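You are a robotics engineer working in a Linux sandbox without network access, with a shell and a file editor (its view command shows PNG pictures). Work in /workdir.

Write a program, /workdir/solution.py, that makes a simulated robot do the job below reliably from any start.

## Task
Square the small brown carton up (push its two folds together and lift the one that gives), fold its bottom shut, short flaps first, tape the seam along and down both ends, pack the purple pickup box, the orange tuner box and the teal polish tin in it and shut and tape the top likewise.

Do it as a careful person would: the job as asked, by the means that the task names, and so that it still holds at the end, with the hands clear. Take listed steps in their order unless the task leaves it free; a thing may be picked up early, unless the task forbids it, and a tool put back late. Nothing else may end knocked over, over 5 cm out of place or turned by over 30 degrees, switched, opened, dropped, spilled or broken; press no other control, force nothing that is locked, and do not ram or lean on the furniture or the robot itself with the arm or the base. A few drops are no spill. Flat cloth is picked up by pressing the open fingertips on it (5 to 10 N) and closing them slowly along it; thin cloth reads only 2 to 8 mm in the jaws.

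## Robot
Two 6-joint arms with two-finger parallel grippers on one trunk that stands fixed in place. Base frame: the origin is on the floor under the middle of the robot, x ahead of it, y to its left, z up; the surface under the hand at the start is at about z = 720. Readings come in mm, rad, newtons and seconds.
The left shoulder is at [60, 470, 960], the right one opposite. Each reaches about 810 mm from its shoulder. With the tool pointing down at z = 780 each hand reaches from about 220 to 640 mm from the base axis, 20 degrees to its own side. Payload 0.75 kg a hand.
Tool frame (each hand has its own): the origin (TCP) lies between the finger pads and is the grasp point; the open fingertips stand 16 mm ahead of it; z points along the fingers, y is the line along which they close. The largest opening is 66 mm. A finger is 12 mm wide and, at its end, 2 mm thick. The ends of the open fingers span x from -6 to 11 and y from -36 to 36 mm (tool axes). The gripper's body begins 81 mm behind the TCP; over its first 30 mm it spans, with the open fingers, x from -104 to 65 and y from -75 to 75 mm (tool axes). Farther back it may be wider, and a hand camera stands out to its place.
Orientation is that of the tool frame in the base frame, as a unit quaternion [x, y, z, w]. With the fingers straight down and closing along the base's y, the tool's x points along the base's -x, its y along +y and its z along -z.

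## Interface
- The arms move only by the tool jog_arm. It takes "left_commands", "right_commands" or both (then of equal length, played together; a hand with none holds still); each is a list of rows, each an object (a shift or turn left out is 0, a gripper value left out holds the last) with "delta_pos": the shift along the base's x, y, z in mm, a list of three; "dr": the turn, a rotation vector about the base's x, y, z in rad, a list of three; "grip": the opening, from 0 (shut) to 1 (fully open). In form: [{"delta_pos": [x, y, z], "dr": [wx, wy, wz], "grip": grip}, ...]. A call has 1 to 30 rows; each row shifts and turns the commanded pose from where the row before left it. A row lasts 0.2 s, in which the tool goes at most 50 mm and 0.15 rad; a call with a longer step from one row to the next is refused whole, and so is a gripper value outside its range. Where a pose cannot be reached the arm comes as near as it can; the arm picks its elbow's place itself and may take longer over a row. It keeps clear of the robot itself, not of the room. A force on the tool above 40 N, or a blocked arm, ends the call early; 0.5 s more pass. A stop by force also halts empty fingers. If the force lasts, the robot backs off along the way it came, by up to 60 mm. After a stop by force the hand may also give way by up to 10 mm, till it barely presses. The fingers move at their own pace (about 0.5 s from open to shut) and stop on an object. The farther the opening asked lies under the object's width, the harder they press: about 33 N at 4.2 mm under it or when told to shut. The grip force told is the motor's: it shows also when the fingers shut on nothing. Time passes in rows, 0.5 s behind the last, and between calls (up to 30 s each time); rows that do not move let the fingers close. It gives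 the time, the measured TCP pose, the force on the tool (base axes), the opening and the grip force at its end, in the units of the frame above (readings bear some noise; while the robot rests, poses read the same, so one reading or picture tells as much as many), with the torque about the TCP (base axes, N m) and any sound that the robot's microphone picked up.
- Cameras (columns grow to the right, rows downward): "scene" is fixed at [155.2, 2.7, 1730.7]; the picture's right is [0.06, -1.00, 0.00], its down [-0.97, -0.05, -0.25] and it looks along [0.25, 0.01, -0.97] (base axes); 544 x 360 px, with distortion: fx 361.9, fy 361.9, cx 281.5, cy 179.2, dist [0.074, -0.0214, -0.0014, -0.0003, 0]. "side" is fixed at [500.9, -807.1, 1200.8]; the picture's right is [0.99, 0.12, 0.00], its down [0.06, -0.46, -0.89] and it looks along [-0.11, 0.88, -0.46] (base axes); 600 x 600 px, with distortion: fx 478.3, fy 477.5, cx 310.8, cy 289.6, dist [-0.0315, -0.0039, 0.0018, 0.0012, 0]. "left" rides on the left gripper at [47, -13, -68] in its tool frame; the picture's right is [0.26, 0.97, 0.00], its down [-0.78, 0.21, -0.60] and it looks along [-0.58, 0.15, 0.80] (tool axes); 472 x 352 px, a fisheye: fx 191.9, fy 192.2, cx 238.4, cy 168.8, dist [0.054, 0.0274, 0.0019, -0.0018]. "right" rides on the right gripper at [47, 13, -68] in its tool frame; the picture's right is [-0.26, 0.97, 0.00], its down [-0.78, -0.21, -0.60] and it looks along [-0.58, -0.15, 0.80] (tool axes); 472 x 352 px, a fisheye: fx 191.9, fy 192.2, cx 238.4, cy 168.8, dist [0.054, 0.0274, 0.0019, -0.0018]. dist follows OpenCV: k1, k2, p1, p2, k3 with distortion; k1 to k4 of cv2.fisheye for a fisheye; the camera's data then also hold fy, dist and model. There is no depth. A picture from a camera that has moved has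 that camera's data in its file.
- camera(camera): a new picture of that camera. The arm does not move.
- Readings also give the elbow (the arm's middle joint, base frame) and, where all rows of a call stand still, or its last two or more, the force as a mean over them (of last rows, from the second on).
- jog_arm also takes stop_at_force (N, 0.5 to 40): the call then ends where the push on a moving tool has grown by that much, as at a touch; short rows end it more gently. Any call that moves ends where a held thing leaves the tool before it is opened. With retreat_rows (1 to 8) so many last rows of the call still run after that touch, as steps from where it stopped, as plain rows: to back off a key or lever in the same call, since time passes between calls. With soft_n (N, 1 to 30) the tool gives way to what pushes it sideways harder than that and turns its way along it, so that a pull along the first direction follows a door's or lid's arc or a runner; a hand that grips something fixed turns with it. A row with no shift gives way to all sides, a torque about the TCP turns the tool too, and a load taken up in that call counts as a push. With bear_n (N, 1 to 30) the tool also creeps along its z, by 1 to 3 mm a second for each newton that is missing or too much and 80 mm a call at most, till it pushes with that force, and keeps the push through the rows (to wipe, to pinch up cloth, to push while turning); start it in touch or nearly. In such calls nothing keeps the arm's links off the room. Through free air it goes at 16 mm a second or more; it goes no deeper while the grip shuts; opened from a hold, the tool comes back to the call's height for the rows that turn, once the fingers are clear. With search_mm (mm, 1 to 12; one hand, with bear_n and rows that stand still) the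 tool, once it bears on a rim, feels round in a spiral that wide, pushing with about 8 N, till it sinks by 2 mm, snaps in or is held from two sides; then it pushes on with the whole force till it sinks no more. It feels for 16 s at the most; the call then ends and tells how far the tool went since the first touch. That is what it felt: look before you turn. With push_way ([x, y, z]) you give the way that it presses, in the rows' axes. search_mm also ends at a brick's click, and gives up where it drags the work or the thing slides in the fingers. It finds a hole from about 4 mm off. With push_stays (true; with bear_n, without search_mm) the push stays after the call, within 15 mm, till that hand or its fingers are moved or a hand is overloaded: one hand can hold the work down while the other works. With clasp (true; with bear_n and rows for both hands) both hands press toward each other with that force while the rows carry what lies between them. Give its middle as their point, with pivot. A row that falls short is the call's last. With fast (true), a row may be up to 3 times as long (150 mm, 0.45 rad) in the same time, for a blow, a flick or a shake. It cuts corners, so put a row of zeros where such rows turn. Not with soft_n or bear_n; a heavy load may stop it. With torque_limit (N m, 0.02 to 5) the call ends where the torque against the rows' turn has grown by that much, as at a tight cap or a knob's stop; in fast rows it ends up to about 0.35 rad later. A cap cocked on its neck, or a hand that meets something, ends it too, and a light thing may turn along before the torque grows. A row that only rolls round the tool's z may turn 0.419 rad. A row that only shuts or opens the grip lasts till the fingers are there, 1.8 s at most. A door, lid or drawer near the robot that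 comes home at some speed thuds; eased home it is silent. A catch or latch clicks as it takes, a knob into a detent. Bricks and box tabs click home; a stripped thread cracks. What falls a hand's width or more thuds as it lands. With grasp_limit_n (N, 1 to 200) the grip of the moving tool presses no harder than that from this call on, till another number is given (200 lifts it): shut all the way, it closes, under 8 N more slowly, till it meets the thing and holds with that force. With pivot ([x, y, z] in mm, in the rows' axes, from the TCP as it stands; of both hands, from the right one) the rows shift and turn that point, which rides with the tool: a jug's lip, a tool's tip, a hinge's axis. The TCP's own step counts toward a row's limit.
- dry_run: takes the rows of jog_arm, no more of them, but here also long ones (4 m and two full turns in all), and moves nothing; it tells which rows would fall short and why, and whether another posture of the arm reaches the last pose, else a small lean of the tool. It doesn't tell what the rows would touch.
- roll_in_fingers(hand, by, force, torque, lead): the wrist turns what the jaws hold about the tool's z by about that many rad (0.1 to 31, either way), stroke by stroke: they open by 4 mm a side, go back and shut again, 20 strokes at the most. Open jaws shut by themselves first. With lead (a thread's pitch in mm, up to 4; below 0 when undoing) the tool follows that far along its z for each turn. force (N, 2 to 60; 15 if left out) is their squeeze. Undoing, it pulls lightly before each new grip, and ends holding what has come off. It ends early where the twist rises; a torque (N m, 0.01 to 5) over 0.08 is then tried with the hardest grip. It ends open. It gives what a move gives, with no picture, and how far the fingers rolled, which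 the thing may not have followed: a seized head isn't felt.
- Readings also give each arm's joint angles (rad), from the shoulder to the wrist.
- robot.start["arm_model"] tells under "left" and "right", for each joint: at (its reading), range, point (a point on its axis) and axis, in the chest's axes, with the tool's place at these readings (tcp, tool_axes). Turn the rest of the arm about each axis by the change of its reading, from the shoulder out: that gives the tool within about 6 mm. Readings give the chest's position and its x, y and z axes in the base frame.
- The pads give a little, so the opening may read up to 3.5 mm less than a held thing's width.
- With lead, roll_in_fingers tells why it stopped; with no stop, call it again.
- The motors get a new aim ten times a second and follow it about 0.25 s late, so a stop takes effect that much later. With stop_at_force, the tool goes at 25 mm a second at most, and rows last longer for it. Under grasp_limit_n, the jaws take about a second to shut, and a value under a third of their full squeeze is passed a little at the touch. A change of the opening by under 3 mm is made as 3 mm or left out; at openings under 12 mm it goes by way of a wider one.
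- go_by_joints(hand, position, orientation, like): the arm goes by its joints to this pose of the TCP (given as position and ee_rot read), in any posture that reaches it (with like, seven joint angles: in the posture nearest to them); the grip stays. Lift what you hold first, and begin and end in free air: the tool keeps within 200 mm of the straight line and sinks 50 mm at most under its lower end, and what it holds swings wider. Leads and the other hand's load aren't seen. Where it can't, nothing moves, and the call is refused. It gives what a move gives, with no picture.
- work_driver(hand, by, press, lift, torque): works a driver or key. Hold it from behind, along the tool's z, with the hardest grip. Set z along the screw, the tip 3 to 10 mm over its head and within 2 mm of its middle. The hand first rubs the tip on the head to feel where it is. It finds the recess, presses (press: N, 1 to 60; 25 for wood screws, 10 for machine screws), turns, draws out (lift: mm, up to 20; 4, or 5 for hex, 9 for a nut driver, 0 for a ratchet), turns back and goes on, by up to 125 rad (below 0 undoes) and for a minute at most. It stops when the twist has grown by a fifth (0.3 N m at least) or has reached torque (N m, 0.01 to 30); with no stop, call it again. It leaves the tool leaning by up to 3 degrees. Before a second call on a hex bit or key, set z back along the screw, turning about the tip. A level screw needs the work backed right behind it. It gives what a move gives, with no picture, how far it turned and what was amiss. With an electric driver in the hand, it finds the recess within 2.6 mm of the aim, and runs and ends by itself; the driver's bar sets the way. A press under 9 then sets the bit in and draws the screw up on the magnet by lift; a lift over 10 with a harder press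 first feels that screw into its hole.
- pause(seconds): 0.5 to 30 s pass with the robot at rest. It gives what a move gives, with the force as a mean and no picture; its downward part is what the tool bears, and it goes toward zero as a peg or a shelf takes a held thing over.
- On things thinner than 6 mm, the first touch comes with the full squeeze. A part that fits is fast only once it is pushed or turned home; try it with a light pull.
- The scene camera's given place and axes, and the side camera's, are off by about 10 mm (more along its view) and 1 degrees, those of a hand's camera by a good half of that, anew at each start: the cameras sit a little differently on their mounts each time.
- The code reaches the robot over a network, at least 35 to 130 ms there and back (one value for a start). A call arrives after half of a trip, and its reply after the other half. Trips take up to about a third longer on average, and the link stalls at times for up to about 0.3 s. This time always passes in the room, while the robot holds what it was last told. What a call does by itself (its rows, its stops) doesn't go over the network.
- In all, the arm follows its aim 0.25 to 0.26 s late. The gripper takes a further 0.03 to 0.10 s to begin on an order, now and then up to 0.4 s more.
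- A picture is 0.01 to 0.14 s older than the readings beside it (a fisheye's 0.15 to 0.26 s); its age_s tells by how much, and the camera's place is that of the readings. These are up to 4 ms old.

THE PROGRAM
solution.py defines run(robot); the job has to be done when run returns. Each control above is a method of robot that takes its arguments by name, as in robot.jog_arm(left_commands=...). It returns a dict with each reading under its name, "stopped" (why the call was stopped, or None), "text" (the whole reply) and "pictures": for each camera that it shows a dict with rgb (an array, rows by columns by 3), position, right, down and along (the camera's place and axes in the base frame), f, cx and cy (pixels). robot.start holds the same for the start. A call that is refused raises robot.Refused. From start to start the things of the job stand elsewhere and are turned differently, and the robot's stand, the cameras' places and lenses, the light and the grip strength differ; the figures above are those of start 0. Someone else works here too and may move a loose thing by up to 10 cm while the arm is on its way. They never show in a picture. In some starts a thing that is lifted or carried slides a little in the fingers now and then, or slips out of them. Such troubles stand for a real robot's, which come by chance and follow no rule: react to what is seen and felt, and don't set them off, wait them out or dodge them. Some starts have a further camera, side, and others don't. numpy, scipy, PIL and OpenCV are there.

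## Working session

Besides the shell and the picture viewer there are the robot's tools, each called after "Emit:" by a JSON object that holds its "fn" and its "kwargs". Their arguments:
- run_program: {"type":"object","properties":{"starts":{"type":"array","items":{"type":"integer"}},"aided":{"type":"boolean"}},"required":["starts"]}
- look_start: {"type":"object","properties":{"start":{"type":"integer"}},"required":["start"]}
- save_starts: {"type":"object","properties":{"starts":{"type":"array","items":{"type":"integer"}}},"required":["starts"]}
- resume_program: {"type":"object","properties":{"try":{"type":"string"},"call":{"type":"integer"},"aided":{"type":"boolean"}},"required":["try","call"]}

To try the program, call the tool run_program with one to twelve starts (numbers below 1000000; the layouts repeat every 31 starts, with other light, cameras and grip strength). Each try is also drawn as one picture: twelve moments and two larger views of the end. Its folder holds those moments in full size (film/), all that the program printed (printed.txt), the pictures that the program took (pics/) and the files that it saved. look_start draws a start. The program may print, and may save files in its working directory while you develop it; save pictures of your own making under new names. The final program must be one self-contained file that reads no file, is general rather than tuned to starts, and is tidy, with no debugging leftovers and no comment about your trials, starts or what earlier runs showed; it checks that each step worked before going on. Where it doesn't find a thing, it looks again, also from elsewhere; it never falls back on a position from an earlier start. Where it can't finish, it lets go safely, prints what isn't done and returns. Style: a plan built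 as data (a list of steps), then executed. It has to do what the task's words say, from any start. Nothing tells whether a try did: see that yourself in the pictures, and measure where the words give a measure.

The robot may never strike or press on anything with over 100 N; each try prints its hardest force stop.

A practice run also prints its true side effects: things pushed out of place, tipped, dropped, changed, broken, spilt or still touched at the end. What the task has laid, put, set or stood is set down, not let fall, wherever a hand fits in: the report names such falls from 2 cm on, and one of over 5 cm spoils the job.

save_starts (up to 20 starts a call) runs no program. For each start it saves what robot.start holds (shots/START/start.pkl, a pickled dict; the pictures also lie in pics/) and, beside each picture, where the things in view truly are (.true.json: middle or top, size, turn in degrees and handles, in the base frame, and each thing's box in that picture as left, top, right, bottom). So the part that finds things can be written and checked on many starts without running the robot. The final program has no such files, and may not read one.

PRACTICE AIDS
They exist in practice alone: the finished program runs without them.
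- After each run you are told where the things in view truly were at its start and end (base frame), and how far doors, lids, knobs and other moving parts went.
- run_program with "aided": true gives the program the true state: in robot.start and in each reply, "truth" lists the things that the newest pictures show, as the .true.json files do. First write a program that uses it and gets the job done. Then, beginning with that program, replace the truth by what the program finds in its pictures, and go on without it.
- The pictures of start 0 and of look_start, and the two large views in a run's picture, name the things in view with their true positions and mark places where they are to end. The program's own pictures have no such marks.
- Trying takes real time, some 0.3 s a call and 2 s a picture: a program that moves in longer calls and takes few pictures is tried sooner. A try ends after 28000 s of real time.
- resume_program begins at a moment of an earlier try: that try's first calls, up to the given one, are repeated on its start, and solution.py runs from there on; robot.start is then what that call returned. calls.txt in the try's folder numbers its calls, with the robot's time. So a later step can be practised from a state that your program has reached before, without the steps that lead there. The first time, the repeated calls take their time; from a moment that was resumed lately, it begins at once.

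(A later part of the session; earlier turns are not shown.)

```bash
cd /workdir; cat src/e_sight.py src/f_job.py
```

```text
# ---------------------------------------------------------------------------------------------------------------------
# Looking: pictures, finding things in them, and the calibration of cameras and joints
# ---------------------------------------------------------------------------------------------------------------------
def mounted(view, zero_error, mount_error):
    """Where a hand's camera truly was, given the errors of the joints' zeros and of its mount."""
    told, true = view.hand.pose(view.told), view.hand.pose(view.told + zero_error)
    camera = view.given.moved(np.r_[told.R @ mount_error[:3], told.R @ mount_error[3:]])
    return camera.moved(np.r_[true.p - told.p, turn_between(told.R, true.R)], told.p)


def view_of(picture, name, hands, error):
    view = View(picture)
    view.name, view.hand = name, next((hand for hand in hands if hand.name == name), None)
    if view.hand:
        view.told = view.hand.joints - view.hand.zero_error
        view.camera = mounted(view, view.hand.zero_error, view.hand.mount_error)
    else:
        view.camera = view.given.moved(error)
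    for hand in hands:
        elbow, wrist, tcp, forearm, _, tool = hand.links(hand.joints)
        parts = gripper_parts(hand.gap, hand.side)
        for part in parts[:3] if hand is view.hand else parts:
            view.leave_out(tcp + part @ tool.T, 7 if hand is view.hand else 2)
        if hand is not view.hand:
            cube = CORNERS @ forearm.T * 36
            for a, b in ((hand.shoulder, elbow), (elbow, wrist), (wrist, tcp - tool[:, 2] * 150)):
                view.leave_out(np.concatenate([a + cube, b + cube]), 2)
    return view


def refine(things, views, spread=(12, 12, 4), blurs=(4, 3, 2, 1.5, 1, 0.8, 0.7), start=None, others=()):
    """The things moved onto their edges in the views, and how well they match there. Others may hide them."""
    count = len(spread) * len(things)
    screens = [box.corners()[BOX_FACES] for other in others for box in other.boxes()]

    def moved(values):
        return [thing.moved(by) for thing, by in zip(things, values[:count].reshape(len(things), -1))]

    def model(values):
        shown, result = moved(values), []
        for view, by in zip(views, values[count:].reshape(-1, 6)):
            outline = outline_of(shown, view.camera.place)
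            result.append((view, view.camera.moved(by), Outline(outline.edges, np.concatenate([outline.faces, *screens]))))
        return result

    wobbles = [vec(2, 2, 2, 0.4, 0.4, 0.4) * bool(view.hand and len(views) > 1) for view in views]
    spreads = np.concatenate([np.tile(spread, len(things)), *wobbles])
    result = fit(model, np.zeros(len(spreads)), spreads, blurs, None if start is None else np.r_[start, np.zeros(6 * len(views))])
    return moved(result.values), result


def best_fit(guesses, views, others=()):
    fits = (refine([rival], views, rival.spread, others=others) for guess in guesses for rival in guess.rivals(views))
    return max(fits, key=lambda found: found[1].score)


def sweep(thing, views, radius, yaws, count=4):
    """The few places near a thing's own that lay its outline best on edges in views from afar, with their scores."""
    dx, dy = np.meshgrid(*[np.arange(-radius, radius + 1, 3.0)] * 2)
    scores = np.zeros((len(yaws), *dx.shape))
    for view in views:
        slopes = [cv2.Sobel(view.marks, -1, *order, scale=0.2) for order in ((1, 0), (0, 1))]
        layers = []
        for angle in np.arange(0, 180, 22.5):
            size = norm(slopes[0] * cosd(angle) + slopes[1] * sind(angle)).astype(np.float32)
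            size = size ** 2 / (size ** 2 + 0.07 ** 2)
            layers.append((cv2.GaussianBlur(size, (0, 0), 0.8) - cv2.GaussianBlur(size, (0, 0), 5)) * view.usable)
        for score, yaw in zip(scores, yaws):
            outline = thing.moved([0, 0, yaw]).outline(view.camera.place)
            which, share, pixels, normals = outline.pieces(view, view.camera, 9, everywhere=True)
            points = outline.points(which, share)
            steps = [(view.camera.pixel(points + way * 40) - view.camera.pixel(points - way * 40)) / 80 for way in (X, Y)]
            for pixel, normal, a, b in zip(pixels, normals, *steps):
                layer = layers[round(azimuth(normal) / 22.5) % 8]
                score += sample(layer, pixel + dx[..., None] * a + dy[..., None] * b)
    found = []
    for _ in range(count):
        k, row, column = np.unravel_index(scores.argmax(), scores.shape)
        found.append((scores[k, row, column], thing.moved([dx[row, column], dy[row, column], yaws[k]])))
        scores[max(k - 2, 0):k + 3, max(row - 3, 0):row + 4, max(column - 3, 0):column + 4] = -np.inf
    return found


def tinted(gun, views):
    """The shift and turn at which the held gun's silhouette covers the strong colours in the views, and how much of it does."""
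    def moved(by):
        return gun.moved([*by[:3], 0, *by[3:]])

    def cover(by):
        sums, bodies = np.zeros(2), moved(by).bodies()
        for view, tint in zip(views, tints):
            mask = np.zeros(tint.shape[:2], np.uint8)
            for body in bodies:
                hull = cv2.convexHull(np.round(view.camera.pixel(body) * 16).astype(np.int32))
                cv2.fillConvexPoly(mask, hull, 255, cv2.LINE_AA, 4)
            sums += mask.ravel().astype(np.float32) @ tint.reshape(-1, 2) / 255
        return sums

    def cost(by):
        vivid, area = cover(by)
        return 8 * norm(by / vec(8, 4, 4, 8, 2)) ** 2 + area - 2 * vivid

    tints = []
    for view in views:
        strength = view.redness + view.yellowness
        vivid = above(strength, np.percentile(strength[view.usable > 0], 80) + 0.25, 0.3)
        tints.append(np.dstack([vivid * view.usable, view.usable]).astype(np.float32))
    _, by = minimise(cost, (0, 12), (0, 8), (0, 8), (0, 5, -5, 10, -10, 15), (0, 3))
    vivid, area = cover(by)
    return by, vivid / (area + 200)


def on_handle(gun, view):
    """The gun moved till its handle lies on the red band that the holding hand sees, and how clear the band's sides are.

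    The band's width at either end tells how far that end is from the camera."""
    def redness(along, across):
        points = gun.middle + (face + along[:, None, None] * X + across[:, None] * Y) @ gun.axes.T
        return cv2.GaussianBlur(sample(red, view.camera.pixel(points)), (0, 0), 2).clip(0)

    def side(best):
        lean, column = np.unravel_index(best, sums.shape)
        return across[column] + leans[lean] * vec(-0.05, 0.05)

    red, face, eye = view.rgb.astype(np.float32) @ np.float32((1, -2, 1)), vec(*Gun.FACE), (view.camera.place - gun.middle) @ gun.axes
    along, across, leans = np.arange(-8, -90, -1.0), np.arange(-25, 25, 0.1), np.arange(-160, 161, 2)
    band = redness(along, across)
    slope = np.gradient(band / (band.max(1, keepdims=True) + 20), axis=1)
    columns = np.arange(len(across))[:, None] + leans[:, None, None] * np.linspace(-0.5, 0.5, len(along))
    sums = sample(slope, np.stack(np.broadcast_arrays(columns, np.arange(len(along))), -1)).sum(2)
    left, right = side(sums.argmax()), side(sums.argmin())
    middle, scale, ahead = (left + right) / 2, Gun.BREADTH / np.maximum(right - left, 5), np.arange(-23, 37, 0.25)
    end = ahead[np.gradient(redness(ahead, middle[0] + np.arange(-4, 5)).mean(1)).argmin()]
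    head, tail, tip = (eye + (face + (x, middle[k], 0) - eye) * scale[k] for x, k in ((along[0], 0), (along[-1], 1), (end, 0)))
    way = unit(head - tail)
    turned = gun.moved([0, 0, 0, *np.degrees(np.cross(X, way))])
    shift = gun.point(*head + way * ((tip - head) @ way)) - turned.point(*face)
    return replace(turned, middle=turned.middle + shift), min(sums.max(), -sums.min())


def slot_depth(carton, view):
    """How much darker the flat carton is where the slots between its upper flaps should be."""
    along, out = np.meshgrid(np.arange(-14, 15, 2.0), np.r_[-112:-58:4, 60:114:4])
    points = carton.at(-1, 1) + along[..., None] * carton.axes[:, 0] + out[..., None] * carton.axes[:, 2]
    pixels = view.camera.pixel(points)
    tones = sample(view.tone, pixels)[(sample(view.usable, pixels) > 0.99).all(1)]
    return np.median(tones) - tones.mean(0).min() if len(tones) else 0.0


def spot(thing, view, around, radius):
    """Find a thing that lies on the table by its colours and then its edges: a list with the best find, if there is one."""
    top = TABLE + 8 if isinstance(thing, Carton) else thing.middle[2] + thing.size[2] / 2 * (not isinstance(thing, Tin))
    plain = len(thing.paint()) == 1
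    yaws = [0] if isinstance(thing, Tin) else range(0, 180 if plain else 360, 4 if plain else 6)
    peaks = locate(view, thing.paint(), top, around, radius, yaws, 4.0 if plain and len(yaws) > 1 else 2.5)
    peaks, fits = sorted(peaks, key=lambda peak: -peak[0]), []
    needed = 0.97 if isinstance(thing, Block) and thing.colour != 'any' else 0
    for k, (score, yaw, place) in enumerate(peaks):
        if score < max(0.25, 0.8 * peaks[0][0]) or len(fits) > 3 or any(abs(wrap(yaw - peak[1])) < 20 for peak in peaks[:k]):
            continue
        guess = thing.placed(place, yaw)
        if isinstance(thing, Carton):
            guess = max(guess, guess.moved([0, 0, 180]), key=lambda carton: slot_depth(carton, view))
        (found,), result = best_fit([guess], [view])
        if result.match > max(0.3, needed - score) and (not isinstance(thing, Gun) or found.red_handle([view]) > 3):
            fits.append((score + result.match / 3, found))
    return [found for _, found in sorted(fits, key=lambda found: found[0])[-1:]]


def find_leaflet(view):
    """A leaning wall that stands for the leaflet, set on the edge of its white face that is nearest to the robot."""
    white = cv2.morphologyEx((view.colours['white'] * view.usable > 0.7).astype(np.uint8), cv2.MORPH_CLOSE, np.ones((5, 5)))
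    _, labels, stats, _ = cv2.connectedComponentsWithStats(white)
    points = view.camera.on_level(np.argwhere(labels > 0)[:, ::-1], TABLE)
    inside = (points[:, 0] > 480) & (points[:, 0] < 1100) & (np.abs(points[:, 1]) < 650)
    parts = labels[labels > 0]
    if inside.sum() < 300:
        return []
    hull = cv2.convexHull(points[inside & (parts == np.bincount(parts[inside]).argmax()), :2].astype(np.float32))[:, 0]
    hull = cv2.approxPolyDP(hull, 8, True)[:, 0]
    a, b = max(zip(hull, np.roll(hull, -1, 0)), key=lambda side: side[0][1] - side[1][1])
    axes = turn(Z, azimuth(a - b) - 90) @ turn(Y, 20)
    return [Box(at_height((a + b) / 2, TABLE) + axes @ vec(50, 0, 140), axes, vec(100, max(norm(a - b), 420) + 30, 300))]


def align(view, things):
    """How the view's camera has to be moved to see the things where they are taken to be, or None."""
    outline = outline_of(things, view.camera.place)

    def model(by):
        return [(view, view.given.moved(by), outline)]

    spread, step = ([16] * 3 + [4] * 3, 3) if view.hand else ([14] * 3 + [1.5] * 3, 1)
    tries = np.concatenate([np.zeros((1, 3)), CORNERS, np.eye(3) * 2, np.eye(3) * -2]) * step
    rough = max((fit(model, np.zeros(6), spread, (7, 6, 5, 4, 3, 2, 1.5), np.r_[0, 0, 0, angles]) for angles in tries),
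                key=lambda result: result.score)
    fine = fit(model, np.zeros(6), spread, (2, 1.5, 1, 1), rough.values)
    return fine.values if fine.match > 0.42 and fine.count > 50 else None


def bundle(things, starts, hands, blurs, loose=(30, 30, 3)):
    """Fit the things, the cameras and the joints' zeros together, from how each view is taken to lie off.

    Sets the hands' errors and the views' cameras; a view that fits ill with the rest is left out."""
    wobble, first = [1.5, 1.5, 1.5, 0.3, 0.3, 0.3], 24 + 3 * len(things)

    def parts(values):
        arms = {hand: (np.radians(part[:6]), part[6:]) for hand, part in zip(hands, values[:24].reshape(2, 12))}
        moved = [thing.moved(by) for thing, by in zip(things, values[24:first].reshape(-1, 3))]
        return moved, arms, dict(zip(starts, values[first:].reshape(-1, 6)))

    def model(values):
        moved, arms, offs = parts(values)
        outline = outline_of(moved, None)
        return [(view, (mounted(view, *arms[view.hand]) if view.hand else view.given).moved(by), outline)
                for view, by in offs.items()]

    while True:
        spread = np.concatenate([[1.5, 1.5, 1.5, 4, 1.5, 3, 4, 4, 7, 0.6, 0.6, 0.6] * 2, list(loose) * len(things),
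                                 *(wobble if view.hand else [10, 10, 10, 1, 1, 1] for view in starts)])
        start = np.concatenate([*(np.r_[np.degrees(hand.zero_error), hand.mount_error] for hand in hands),
                                np.zeros(3 * len(things)), *starts.values()])
        moved, arms, offs = parts(fit(model, np.zeros(len(spread)), spread, blurs, start).values)
        odd = {view: norm(by / wobble) for view, by in offs.items() if view.hand}
        if max(odd.values(), default=0) < 4.5:
            break
        del starts[max(odd, key=odd.get)]
    for hand in hands:
        hand.zero_error, hand.mount_error = arms[hand]
    return moved, offs


def calibrate(things, views, hands, loose=(30, 30, 3)):
    """Make all views agree, first on the first thing alone. Gives the things and how each view of use lay off."""
    starts = {view: align(view, things[:1]) for view in views}
    (lead,), offs = bundle(things[:1], {v: by for v, by in starts.items() if by is not None}, hands, (1, 1.5, 1.5, 1, 1), loose)
    before = views[0].camera
    for view in views:
        view.camera = mounted(view, view.hand.zero_error, view.hand.mount_error) if view.hand else view.given
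        view.camera = view.camera.moved(offs.get(view, np.zeros(6)))
    others = [thing.placed(views[0].camera.on_level(before.pixel(thing.middle), thing.middle[2]), thing.yaw) for thing in things[1:]]
    if loose[0]:
        others, _ = refine(others, views, blurs=(6, 5, 4, 3, 2, 1.5))
    else:
        others = things[1:]
    starts = {view: offs.get(view, np.zeros(6)) for view in views if view.hand or view in offs}
    return bundle([lead, *others], starts, hands, (3, 2, 1.5, 1, 1, 0.8), loose)


# ---------------------------------------------------------------------------------------------------------------------
# What is known of the bench, and the moves and looks that all steps share
# ---------------------------------------------------------------------------------------------------------------------
PARK = (285, 552, 1090, 20, 10, 0)
LOOKOUTS = [(450, 200, 920, -80, 50, 160), (280, -30, 940, 10, 25, -5), (330, 100, 970, -30, 20, 0),
            (420, 220, 920, -125, 35, -35), (270, -30, 930, 20, 50, -130), (260, 290, 920, -80, 30, -25)]


def posture(hand, row):
    """Joint angles for a row of x, y, z, azimuth, tilt and roll of the left hand; mirrored for the right one."""
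    x, y, z, toward, tilt, roll = row
    return hand.track([Pose(vec(x, y * hand.side, z), aim(toward * hand.side, tilt, roll * hand.side))], False)[0][0]


def lack(have, ample):
    """A cost that is 0 where there is ample room and 1 where there is none."""
    return max(0.0, 1 - have / ample) ** 2


def strain(hand, poses, boxes):
    """The cost of following the poses past the boxes, and the joint angles to begin with."""
    options, steps = [], in_step({hand: poses}, 200, 50)[hand]
    hardest = int(np.argmax([norm(pose.force) for pose in steps]))
    for flipped in (False, True):
        q, room = hand.track(steps, flipped)
        cost = lack(room, 0.2) + 0.02 * (flipped != (hand.joints[4] < 0))
        if cost < 30:
            stretch = norm(hand.pose(q[hardest] + hand.give(q[hardest], steps[hardest])).p - hand.pose(q[hardest]).p)
            cost += lack(62 - stretch, 12) + lack(hand.clearance(q, boxes, max(pose.gap or 0 for pose in poses)).min(), 25)
        options.append((cost, q[0]))
    return min(options, key=lambda option: option[0])


def room_for(thing, boxes):
    """How far the thing keeps off the boxes, seen from above."""
    corners = np.array([box.corners() for box in thing.boxes()])[:, BOX_EDGES]
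    points = corners[:, :, :1] + (corners[:, :, 1:] - corners[:, :, :1]) * np.linspace(0, 1, 5)[:, None]
    return min(replace(box, size=box.size + Z * 400).distance(points).min() for box in boxes)


def descend(cost, values, steps):
    """Values near the given ones at which the cost is low, by trying ever shorter steps along each of them."""
    values = np.array(values, float)
    best = cost(values)
    for size in (1, 0.5, 0.25):
        for _ in range(6):
            tries = [values + step * size for step in np.concatenate([np.diag(steps), -np.diag(steps)])]
            costs = [cost(attempt) for attempt in tries]
            if min(costs) >= best:
                break
            best, values = min(costs), tries[int(np.argmin(costs))]
    return best, values


def minimise(cost, *ranges):
    """The least cost and its values, from the best few points of a grid."""
    starts = sorted(product(*ranges), key=cost)[:3]
    return min((descend(cost, start, [(r[1] - r[0]) / 2 for r in ranges]) for start in starts), key=lambda found: found[0])


class Job(Rig):
    calibrated = True  # dev
    def __init__(self, robot):
        super().__init__(robot)
        self.errors = {name: np.zeros(6) for name in ('scene', 'side') if name in robot.start['pictures']}
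        self.things, self.leaflet, self.calibrated, self.gun_home, self.gun_left = {}, [], False, None, None

    @property
    def carton(self):
        return self.things['carton']

    def resting(self, *but):
        """The things that no hand holds."""
        return [thing for name, thing in self.things.items() if name not in (*but, self.left.holds, self.right.holds)]

    def obstacles(self, *but):
        return self.leaflet + [box for thing in self.resting(*but) for box in thing.boxes()]

    def views(self, *hands, fixed=None):
        """New pictures from the hands' cameras and from those that stand still."""
        if hands:
            self.wait(0.5)
        return [view_of(self.call('camera', camera=name)['pictures'][name], name, self.hands, self.errors.get(name))
                for name in [*(self.errors if fixed is None else fixed), *(hand.name for hand in hands)]]

    def go(self, hand, joints, gap=JAWS):
        """Go through free air to the joint angles, round the carton rather than between its flaps."""
        self.swing(hand, joints, self.obstacles() + [thing.hull() for thing in self.resting() if isinstance(thing, Carton)], gap)

    def park(self, *hands):
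        for hand in hands or self.hands:
            if np.abs(posture(hand, PARK) - hand.joints).max() > 0.15:
                self.go(hand, posture(hand, PARK))
            if hand.adrift:
                self.by_joints(hand, posture(hand, PARK))

    def reach(self, hand, poses, *touched):
        """Go to the first pose in a posture from which the hand can follow the rest."""
        cost, q = strain(hand, poses, self.obstacles(*touched))
        if cost > 2.5:
            raise Trouble(f'the {hand.name} hand has no room for its next move')
        self.go(hand, q, poses[0].gap)

    def grasp(self, hand, what, least, most, force=200):
        self.grip({hand: 0}, grasp_limit_n=force)
        if not least < hand.gap < most:
            raise Trouble(f'the {what} is not between the fingers')
        hand.holds = what

    def effort(self, paths, *touched):
        boxes = self.obstacles(*touched)
        return sum(strain(hand, poses, boxes)[0] for hand, poses in paths.items())

    def both(self, pairs):
        """Paths for the two hands from pairs of poses."""
        return {hand: list(poses) for hand, poses in zip(self.hands, zip(*pairs))}

    def look(self, name, views, guesses=(), radius=0, angle=0):
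        """Bring a thing's place up to date, searching so far round the guesses. False if it is not seen there."""
        guesses = list(guesses or [self.things[name]])
        if radius:
            afar, yaws = [view for view in views if not view.hand], np.arange(-angle, angle + 1, 3)
            peaks = sorted((peak for guess in guesses for peak in sweep(guess, afar, radius, yaws)), key=lambda peak: -peak[0])
            guesses = guesses[:1] + [guess for _, guess in peaks[:5]]
        (found,), result = best_fit(guesses, views, self.resting(name, 'board'))
        seen = result.match > (0.4 if name == 'carton' and self.calibrated else 0.3) and result.count > 12
        if seen:
            self.things[name] = found
        self.noted(name, found, result)
        return seen

    def see(self, name, *guesses):
        """Find a thing again, with the hands out of the way."""
        self.park()
        views = self.views()
        if not any(self.look(name, views, guesses, radius, angle) for radius, angle in ((39, 15), (126, 36), (220, 90))):
            raise Trouble(f'the {name} is not where or as it should be')
        return self.things[name]

    def check(self, name, *hands):
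        """A last look at a thing from the hands that are about to touch it."""
        before = self.things[name]
        if not self.look(name, self.views(*hands)) or norm(self.things[name].middle - before.middle) > 20:
            raise Trouble(f'the {name} has moved')
        return self.things[name]

    def noted(self, *what):
        pass

    def find(self, name, thing, around, radius):
        """Look for a thing that lies flat: with the hands parked, then from elsewhere, and at last farther round."""
        def all_views():
            self.park()
            yield self.views(self.right if name == 'gun' else self.left)
            for hand, row in product(self.hands, LOOKOUTS[1:3]):
                self.park(self.other(hand))
                self.go(hand, posture(hand, row))
                yield self.views(hand, fixed=())

        tried = []
        for views in all_views():
            if self.spot_in(views, name, thing, around, radius):
                return
            tried.append(views)
        if not any(self.spot_in(views, name, thing, around, 2.5 * radius) for views in tried):
            raise Trouble(f'the {name} is not to be seen')

    def find_again(self, name):
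        """Find a box, the tin or the gun near its last place, on the board or beside it."""
        self.find(name, self.things[name], self.things[name].middle, 170)
        thing, (board,) = self.things[name], self.things['board'].boxes()
        if name in goods():
            raised = board.distance(at_height(thing.middle, board.middle[2])) < 0
            self.things[name] = replace(thing, middle=thing.laid().middle + Z * board.size[2] * raised)
            self.park()
            self.look(name, self.views(self.left))
        return self.things[name]

    def spot_in(self, views, name, thing, around, radius):
        """Whether the thing shows by its colours in any of the views from above, and then by its edges in all of them."""
        guesses = []
        for view in (copy(view) for view in views if view.name != 'side'):
            view.usable = view.usable.copy()
            for box in self.obstacles(name, 'board', *(goods() if name == 'board' else ())):
                view.leave_out(box.corners(), 0)
            guesses += spot(thing, view, around, radius)
        return bool(guesses) and self.look(name, views, guesses)


def survey(job):
    """Find all things, and learn from them where the cameras and the fingertips truly are."""
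    job.things.clear()
    job.park()
    fixed = job.views()
    job.leaflet = find_leaflet(fixed[0])
    wanted = [('carton', flat_carton(), vec(400, -150, 0), 280), ('board', order_board(), vec(420, 200, 0), 280),
              *((name, thing, vec(420, 200, 0), 330) for name, thing in goods().items())]
    for name, *search in wanted:
        if not job.spot_in(fixed[:1], name, *search):
            job.find(name, *search)
            job.park()
    views = list(fixed)
    for hand in job.hands:
        for row in LOOKOUTS:
            job.go(hand, posture(hand, row))
            views += job.views(hand, fixed=())
        job.park(hand)
    marks = ['carton', 'board', 'purple box', 'orange box']
    fitted, offs = calibrate([job.things[name] for name in marks], views, job.hands)
    if fixed[0] not in offs or min(sum(view.hand is hand for view in offs) for hand in job.hands) < 4:
        raise Trouble('the pictures do not agree with each other')
    job.errors = {view.name: offs[view] for view in fixed if view in offs}
    job.things.update(zip(marks, fitted))
    job.calibrated = True
    views = job.views()
    for name, *search in wanted:
        if name not in marks or not job.look(name, views):
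            job.find(name, *search)
    job.find('gun', Gun(vec(0, 0, TABLE + 29), np.eye(3)), vec(420, -470, 0), 240)
    job.gun_home = job.gun_left = job.things['gun']
```

```bash
cd /workdir; cat src/i_tape.py src/y_plan.py
```

```text
# ---------------------------------------------------------------------------------------------------------------------
# Taping. The gun runs from the right end to the left one, held from the near side.
# ---------------------------------------------------------------------------------------------------------------------
TAPING = (388, -148, -49)
PITCH, LIFTED, SEAT = 40, 27, -4.5
ON_TOP, ON_END = 11.5, LONG / 2 + CARD + 12

# Stages of the roller: along the seam, above the flaps, the gun's lean ahead, the push ahead and down, and how far it
# is aimed to the far side to make up for the gun's twisting in the jaws.
READY = [(-190, 50, -10), (-150, 22, -15), (-140, -56, -15, 0, 0, -3)]
FIRST_END = [(-ON_END, -56, -15, 4, 0, -1), (-ON_END, -56, -15, 8, 0, 2), (-ON_END, -4, -15, 8, 0, 6)]
FIRST_CORNER = [(-ON_END, -4, -14, 0, 0, 0), (-135, 24, -14)]
FIRST_HALF = [(-60, ON_TOP, 0, 1, 8, 5), (-12, ON_TOP, 0, 1, 8, 5), (-12, ON_TOP, 0, 0, 8, 4)]
SECOND_HALF = [(40, ON_TOP, 10, 1, 8, 2), (70, ON_TOP, 28, 2, 8, 2), (88, ON_TOP, 45, 1, 7, 3), (108, ON_TOP, 53, 1, 7, 4)]
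SECOND_CORNER = [(120, 13, 53, 0, 1, 5), (144, 8, 53, 0, 0, 2)]
SECOND_END = [(ON_END, -16, 54, -4, 0, 3), (ON_END, -16, 54, -8, 0, 7), (ON_END, -35, 54, -8, 1, 11), (ON_END, -62, 48, -8, 1, 13)]
CUT = [(ON_END, -62, 41, -7, 0, 12), (ON_END, -61, 34, -7, 0, 12), (ON_END + 3, -60, 26, -6, 0, 10)]


def held_gun(pitch):
    """The gun in the tool's axes, pitched so far toward the fingertips."""
    axes = np.column_stack([vec(cosd(pitch), 0, sind(pitch)), -Y, vec(sind(pitch), 0, -cosd(pitch))])
    return Gun(-axes @ Gun.GRIP, axes)


def twisted(held, R, force):
    """The held gun as it prises the jaws apart under its weight and a push of the roller."""
    moment = np.cross(held.point(*Gun.ROLL), R.T @ -Z * held.weight) + np.cross(held.point(*Gun.ROLLER), R.T @ -force)
    angle = np.sign(moment[2]) * np.interp(abs(moment[2]), (0, 300, 600, 1100, 2000), (0, 1.5, 8, 15, 18))
    return held.moved(np.r_[np.zeros(3), held.axes[2] * angle - Y * abs(angle) / 6])


def rolling(carton, held, along, height, lean, ahead=0, down=0, aside=0):
    travel = -carton.axes[:, 0]
    u, w = -Z * cosd(lean) - travel * sind(lean), Z * sind(lean) - travel * cosd(lean)
    axes, force = np.column_stack([u, w, np.cross(u, w)]), travel * ahead - Z * down
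    gun = twisted(held, axes @ held.axes.T, force)
    point = carton.middle + Z * (LONG_HINGE + CARD / 2 + height) + travel * along + np.cross(travel, Z) * aside
    return Pose.touching(point, axes @ gun.axes.T, gun.point(*Gun.ROLLER), None, force)


def lifting(gun, pitch, twist, draw=0):
    """The hand's way down to the handle, and up with it while the roller's end stays on the table, drawn so far back."""
    def raised(steep):
        axes = flat @ turn(Y, steep)
        shift = (flat - axes) @ vec(199, 0, -21) - flat[:, 0] * np.interp(steep, (0, 24), (0, draw))
        return Pose(gun.point(*Gun.GRIP) + shift, axes @ held_gun(min(steep, pitch)).axes.T)

    flat = turn(Z, twist) @ gun.axes
    return [replace(raised(0) + Z * 110, gap=52), *map(raised, np.linspace(0, pitch + LIFTED, 7))]


def carrying(low, ready, held, sense):
    """From the gun's home to the carton, keeping it so steep that it does not pivot in the fingers."""
    before, after = (azimuth(pose.R @ held.axes[:, 2]) for pose in (low, ready))
    whole, hub = (after - before) % 360 - 360 * (sense < 0), ready.p - vec(0, 70, 0)
    start = low + Z * 80
    return [replace(start.turned(Z, whole * share, start.p), p=start.p + (hub - start.p) * (share, share, share ** 0.5))
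            for share in np.linspace(0, 1, 7)] + [ready]


def fetching(job, gun, held, twist, draw, sense):
    lift = lifting(gun, 90 - np.degrees(np.arccos(held.axes[2, 0])), twist, draw)
    return lift, carrying(lift[-1], rolling(job.carton, held, *READY[0]), held, sense)


def best_fetch(job, gun, held, limit=16):
    """The twist of the hand against the handle, how far it draws the gun back, and the sense in which the wrist then rolls."""
    def cost(choice):
        path = sum(fetching(job, gun, held, *choice), [])
        room = job.right.track(in_step({job.right: path}, 200, 50)[job.right], False)[1]
        return lack(room, 0.09) + abs(choice[0]) / 30 + choice[1] / 300

    return min(product(range(-limit, limit + 1, 2), (0, 30, 60, 90), (1, -1)), key=cost)


def holding_down(carton, along, aside, stance, gap):
    """The left hand's way onto the shut flaps, so far along the seam and toward the far side."""
    travel = -carton.axes[:, 0]
    point = carton.middle + Z * (LONG_HINGE + CARD / 2) + travel * along + np.cross(travel, Z) * aside
    pose = Pose.touching(point, aim(carton.yaw + stance[0], *stance[1:]), TIP_LOW, gap)
    return [pose + Z * (25 if aside else 62), replace(pose, force=-Z * 6), replace(pose, force=-Z * 18)]


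def gun_below(job):
    """A last look at the lying gun, from just above its handle."""
    before = job.things['gun']
    if not job.spot_in(job.views(job.right, fixed=()), 'gun', before, before.middle, 40) or norm(job.things['gun'].middle - before.middle) > 22:
        raise Trouble('the gun has moved')
    return job.things['gun']


def grip_handle(job, grip, force):
    """Grasp the lying gun. If someone else has moved it, it now belongs where it lies."""
    if job.gun_left and norm(job.things['gun'].middle - job.gun_left.middle) > 25:
        job.gun_home = job.things['gun']
    job.gun_left = None
    job.settle({job.right: grip + Z * 8}, speed=70)
    job.feel(job.right, grip + -Z * 5)
    job.move({job.right: grip}, speed=20)
    job.grasp(job.right, 'gun', 14, 30, force)


def take_gun(job):
    """Lift the handle in a light grip till the gun has its pitch, then hold it fast and bring it to the carton."""
    hand, held, gun = job.right, held_gun(PITCH), job.things['gun']
    twist, draw, sense = best_fetch(job, gun, held)
    job.reach(hand, sum(fetching(job, gun, held, twist, draw, sense), []), 'gun')
    twist += gun.yaw - gun_below(job).yaw
    (_, grip, *lift), carry = fetching(job, job.things['gun'], held, twist, draw, sense)
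    grip_handle(job, grip, 15)
    rg(job, 'grasped %s %s/%s' % (twist, sense, draw))
    hand.held = held
    job.settle({hand: lift}, speed=60, spin=15)
    rg(job, 'raised')
    job.grasp(hand, 'gun', 14, 30)
    job.move({hand: carry}, spin=30)
    rg(job, 'ready')


def put_gun_back(job):
    hand, travel = job.right, -job.carton.axes[:, 0]
    (above, flat, *lift, raised), carry = fetching(job, job.gun_home, hand.held, *best_fetch(job, job.gun_home, hand.held, 20))
    over = carry[-1] + travel * ((hand.goal.point(hand.held.point(*Gun.ROLLER)) - carry[-1].point()) @ travel)
    nearest = min(range(len(carry)), key=lambda k: norm(turn_between(carry[k].R, hand.goal.R)))
    way = [over + Z * 35, carry[-1] + Z * 35] * (nearest >= len(carry) - 2) + carry[nearest::-1]
    job.move({hand: [*way, raised + Z * 10]}, spin=30)
    job.settle({hand: raised + Z * 3}, speed=30)
    rg(job, 'over home')
    job.grip({hand: 0}, grasp_limit_n=15)
    job.move({hand: lift[::-1]}, speed=50, spin=14)
    hand.held = None
    job.settle({hand: flat + Z * 3}, speed=25)
    rg(job, 'down')
    job.let_go(hand, 52)
    job.things['gun'] = job.gun_home
    job.move({hand: above}, speed=90)


def slide_gun(job, goal):
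    """Take the lying gun by its handle and slide it to the goal, turned as nearly like it as the wrist allows."""
    def sliding(gun, twists):
        return [*lifting(gun, 0, twists[0])[:2], lifting(goal, 0, twists[1])[1]]

    hand, gun = job.right, job.things['gun']
    twists = min(product(range(-16, 17, 8), repeat=2),
                 key=lambda twists: job.effort({hand: sliding(gun, twists)}, 'gun') + np.abs(twists).sum() / 50)
    job.reach(hand, sliding(gun, twists), 'gun')
    _, grip, end = sliding(gun_below(job), twists)
    grip_handle(job, grip, 200)
    job.settle({hand: end}, speed=40, spin=12)
    rg(job, 'slid')
    job.let_go(hand, 52)
    job.things['gun'] = goal
    job.shift({hand: Z * 110}, speed=90)
    job.find_again('gun')


def straighten_gun(job):
    """Slide the gun to where it was taken from, if it has come down elsewhere."""
    for _ in range(3):
        gun, home = job.things['gun'], job.gun_home
        if norm(gun.middle - home.middle) < 34 and abs(wrap(gun.yaw - home.yaw)) < 24:
            job.gun_left = gun
            return
        slide_gun(job, home)
    raise Trouble('the gun does not slide into its place')


def follow_gun(job):
    """See with the right hand's own camera how the gun has shifted in its jaws."""
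    hand, (view,) = job.right, job.views(job.right, fixed=())
    gun = before = twisted(hand.held, hand.at.R, np.zeros(3)).carried(hand.at)
    for _ in range(3):
        gun, clear = on_handle(gun, view)
    job.noted('gun', gun, Fit(0, clear, 0, 0, 0))
    if clear > 1.5 and norm(gun.point(*Gun.ROLLER) - before.point(*Gun.ROLLER)) < 45:
        shift, turned = gun.point(*Gun.GRIP) - before.point(*Gun.GRIP), turn_between(before.axes, gun.axes)
        hand.held = hand.held.moved(np.r_[shift @ before.axes, turned @ before.axes])


def look_at_gun(job, seat=0):
    """See how far the gun has slid and pitched in the right hand. Across the handle the jaws seat it."""
    hand, views = job.right, job.views(job.left, fixed=['scene'])
    views[1].leave_out(job.carton.faces()[:4].reshape(-1, 3), 2)
    (slid, _, sunk, pitched, _), share = tinted(twisted(hand.held, hand.at.R, np.zeros(3)).carried(hand.at), views)
    if share < 0.5:
        raise Trouble('the gun does not sit in the hand as it should')
    hand.held = hand.held.moved([slid, seat, sunk, 0, pitched, 0])
    job.noted('gun', twisted(hand.held, hand.at.R, np.zeros(3)).carried(hand.at), Fit(0, share, 0, 0, 0))


def hold_down(job, along, aside, stances, gap, stages):
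    """Press the left fingers on the flaps, clear of the right hand and the gun at the stages."""
    left, right = job.hands
    busy = right.track([rolling(job.carton, right.held, *stage) for stage in stages], False)[0]
    boxes = job.obstacles('carton') + [box for q in busy for box in right.boxes(q)]
    stance = min(stances, key=lambda stance: round(strain(left, holding_down(job.carton, along, aside, stance, gap), boxes)[0], 1))
    job.reach(left, holding_down(job.carton, along, aside, stance, gap), 'carton')
    above, *press = holding_down(job.carton if aside else job.check('carton', left), along, aside, stance, gap)
    job.settle({left: above})
    job.move({left: press}, speed=35)
    sh(job, 'held %s' % (stance,), left)
    job.things['carton'] = job.carton.bent(90, 90, 90, 90)


def roll(job, stages, speed=30, move=Job.move):
    """Take the roller through the stages, with the gun leaning a little less where the arm would be stretched straight."""
    hand = job.right
    for along, height, lean, *push in stages:
        poses = [rolling(job.carton, hand.held, along, height, lean - less, *push) for less in range(6)]
        move(job, {hand: next((pose for pose in poses if hand.span(pose) < 586), poses[-1])}, speed=speed, spin=14)
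        rg(job, (along, height, lean, *push))
        if abs(hand.miss @ job.carton.axes[:, 0]) > 34:
            raise Trouble('the roller is not where it should be on the carton')


def land_on_first_end(job):
    roll(job, READY[2:], 60, Job.settle)
    return FIRST_END


def land_on_top(job):
    """Set the roller down just beyond the first edge; farther on, if it drops off the edge. The stages from there on."""
    for along in (-85, -72, -60):
        roll(job, [(along, 24, -6, 0, 0, 2)], move=Job.settle)
        roll(job, [(along, ON_TOP, -6, 0, 6, 3)])
        if job.right.miss[2] > -5:
            return FIRST_HALF
        roll(job, FIRST_CORNER[-1:])
    raise Trouble('the roller does not come to rest on the flaps')


def land_on_second_end(job):
    """Bring the roller against the second end just under the edge; lower, if it rides up. The stages from there on."""
    for height in (-16, -25, -34):
        roll(job, [(144, height, 53, 0, 0, -1)], move=Job.settle)
        roll(job, [(ON_END - 4, height, 54, 0, 0, 1), (ON_END, height, 54, -3, 0, 3)])
        if job.right.miss @ job.carton.axes[:, 0] < 12:
            return [(stage[0], min(stage[1], height), *stage[2:]) for stage in SECOND_END]
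        roll(job, SECOND_CORNER[-1:])
    raise Trouble('the roller does not come to rest on the end')


def lay(job, land, retreat):
    """Land the roller and roll on, listening for the tape coming off the roll. If it stays silent, try to either side."""
    for aside in (-11, 22, -11):
        stages, job.sounds = land(job), ''
        roll(job, stages)
        if 'rip' in job.sounds:
            return
        roll(job, [retreat])
        job.right.learn(np.cross(Z, job.carton.axes[:, 0]) * aside)
    raise Trouble('the tape does not take hold')


def tape_first_half(job):
    hold_down(job, 40, 0, [(0, 42), (0, 38), (0, 47)], JAWS, FIRST_HALF[-1:])
    roll(job, READY[1:2], 80, Job.settle)
    job.check('carton', job.left)
    look_at_gun(job, SEAT)
    lay(job, land_on_first_end, (-142, -4, -15))
    roll(job, FIRST_CORNER)
    follow_gun(job)
    lay(job, land_on_top, (-14, 28, 0))


def tape_second_half(job):
    left = job.left
    job.release(left)
    job.shift({left: Z * 30 - job.carton.axes[:, 0] * 25}, speed=60)
    job.shift({left: np.cross(Z, job.carton.axes[:, 0]) * 110}, speed=90)
    hold_down(job, 10, 53, product((-45, -55, -35), (54, 48, 60), (-45, 0)), 0, FIRST_HALF[-1:] + SECOND_HALF + CUT[:1])
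    roll(job, SECOND_HALF + SECOND_CORNER)
    follow_gun(job)
    lay(job, land_on_second_end, (148, -58, 50))
    roll(job, CUT)


def lift_off(job):
    """Take the gun out and up from wherever it is at the carton, and only then the hand that holds the carton."""
    left, right = job.hands
    gun, carton = right.held.carried(right.at), job.carton
    along, aside, height = (gun.point(*Gun.ROLLER) - carton.middle - Z * LONG_HINGE) @ turn(Z, carton.yaw + 180)
    if abs(along) < 175 and abs(aside) < 70 and height < 50:
        out = along if abs(along) < 100 else np.clip(along * 2, -150, 160)
        lean = np.degrees(np.arcsin(gun.axes[:, 0] @ carton.axes[:, 0]))
        roll(job, [(out, height + 6, min(lean, 45)), (out, 60, min(lean, 20))], 70)
    job.release(left)
    job.shift({left: Z * 25})
    job.park(left)


def stripe(view, start, end, across):
    """The share of the way from start to end on which a band of strong colour, or of gloss, stands out from the card beside it."""
    def contrast(middle):
        band, beside = abs(offsets - middle) < 16, abs(offsets - middle) > 32
        colour, tone = (np.median(values[:, band], 1) - np.median(values[:, beside], 1) for values in (strength, brightness))
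        return colour + tone.clip(0)

    offsets = np.arange(-62, 63, 2.0)
    pixels = view.camera.pixel(np.linspace(start, end, 12)[:, None] + offsets[:, None] * across)
    strength, brightness = sample(view.redness + view.yellowness, pixels), sample(view.tone, pixels)
    best = max(map(contrast, range(-16, 17, 4)), key=np.mean)
    log('  stripe', view.name, (best * 100).round())
    return np.mean(best > 0.18)


def taped(job):
    """Whether tape shows along the seam and down both ends, and the flaps stay flat."""
    job.park()
    carton = job.carton
    top, along, across = carton.middle + Z * LONG_HINGE, carton.axes[:, 0], np.cross(Z, carton.axes[:, 0])
    if stripe(job.views(fixed=['scene'])[0], top - along * 96, top + along * 96, across) < 1:
        return False
    for hand in job.hands:
        job.reach(hand, [replace(from_end(carton, hand, (0, 48), -90, 70, 30), gap=JAWS)])
    views = job.views(*job.hands)
    job.look('carton', views)
    job.park()
    edges = [top - along * hand.side * (LONG / 2 + CARD) for hand in job.hands]
    shares = [stripe(view, edge - Z * 8, edge - Z * 44, across) for view, edge in zip(views[-2:], edges)]
    return min(shares) > 0.8 and job.carton.bends[carton.upper_end].min() > 78


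def tape(job):
    if taped(job):
        return
    bring(job, *TAPING)
    job.find_again('gun')
    take_gun(job)
    tape_first_half(job)
    tape_second_half(job)
    lift_off(job)
    put_gun_back(job)
    job.find_again('gun')
    job.see('carton')
    if not taped(job):
        raise Trouble('the tape does not hold the seam and both ends')


# ---------------------------------------------------------------------------------------------------------------------
# The plan
# ---------------------------------------------------------------------------------------------------------------------
ATTEMPTS = 5
PLAN = [
    ('look round and calibrate', survey),
    ('square the carton up', square_up),
    ('stand it on end', stand_up),
    ('fold the short bottom flaps', fold_short_flaps),
    ('fold the long bottom flaps', fold_long_flaps),
    ('tape the bottom', tape),
    ('leave the gun where it was', straighten_gun),
    ('turn the carton over', turn_over),
    ('pack the purple box', pack, 'purple box'),
    ('pack the orange box', pack, 'orange box'),
    ('pack the tin', pack, 'tin'),
    ('fold the short top flaps', fold_short_flaps),
    ('fold the long top flaps', fold_long_flaps),
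    ('tape the top', tape),
    ('leave the gun where it was', straighten_gun),
]


def let_go_safely(job):
    """Put down what the hands hold, and draw them back the way their fingers point."""
    job.release(job.right)
    if job.right.holds == 'gun' and job.right.held and job.right.gap > 10:
        lift_off(job)
        put_gun_back(job)
    job.release(job.left)
    for hand in sorted(job.hands, key=lambda hand: bool(hand.held)):
        name = hand.holds
        if hand.held and hand.gap < 10:
            job.things[name] = hand.held.carried(hand.at).laid()
            job.let_go(hand, JAWS)
        elif hand.held:
            high = max(hand.at.p[2], CARRYING)
            job.move({hand: [replace(pose, p=at_height(pose.p, high)) for pose in (hand.at, hand.source)]}, speed=100)
            set_down(job, hand, name, hand.source)
        elif name:
            job.let_go(hand, min(JAWS, hand.gap + 30))
        if hand.clearance(hand.joints[None], job.obstacles())[0] < 25:
            job.move({hand: [hand.goal.back(60), hand.goal.back(60) + Z * 50]}, speed=60)
        job.park(hand)


def find_carton(job):
    """Find the carton again, however far it stands open or its upper flaps are folded."""
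    carton = job.carton
    job.see('carton', carton, *([carton.sheared(shear) for shear in (2, 30, 55, 80)] if carton.lying else
                                [carton.bent(long, short, long, short) for long, short in ((0, 0), (0, 54), (52, 87), (90, 90))]))


def attempt(job, what, do, *arguments):
    """Do a step, and after any trouble look afresh and try again. False if it cannot be done."""
    for number in range(ATTEMPTS):
        try:
            if number and 'carton' in job.things:
                find_carton(job)
            do(job, *arguments)
            return True
        except Exception as trouble:
            print(f'{what}: {trouble}')
            job.noted_trouble(trouble)
        for _ in range(3):
            try:
                let_go_safely(job)
                break
            except Exception as trouble:
                print(f'letting go: {trouble}')
    return False


def run(robot):
    job = Job(robot)
    for number, step in enumerate(PLAN):
        if not attempt(job, *step):
            print('Not done: ' + '; '.join(what for what, *_ in PLAN[number:]))
            return
    print('The carton is packed, shut and taped.')
```

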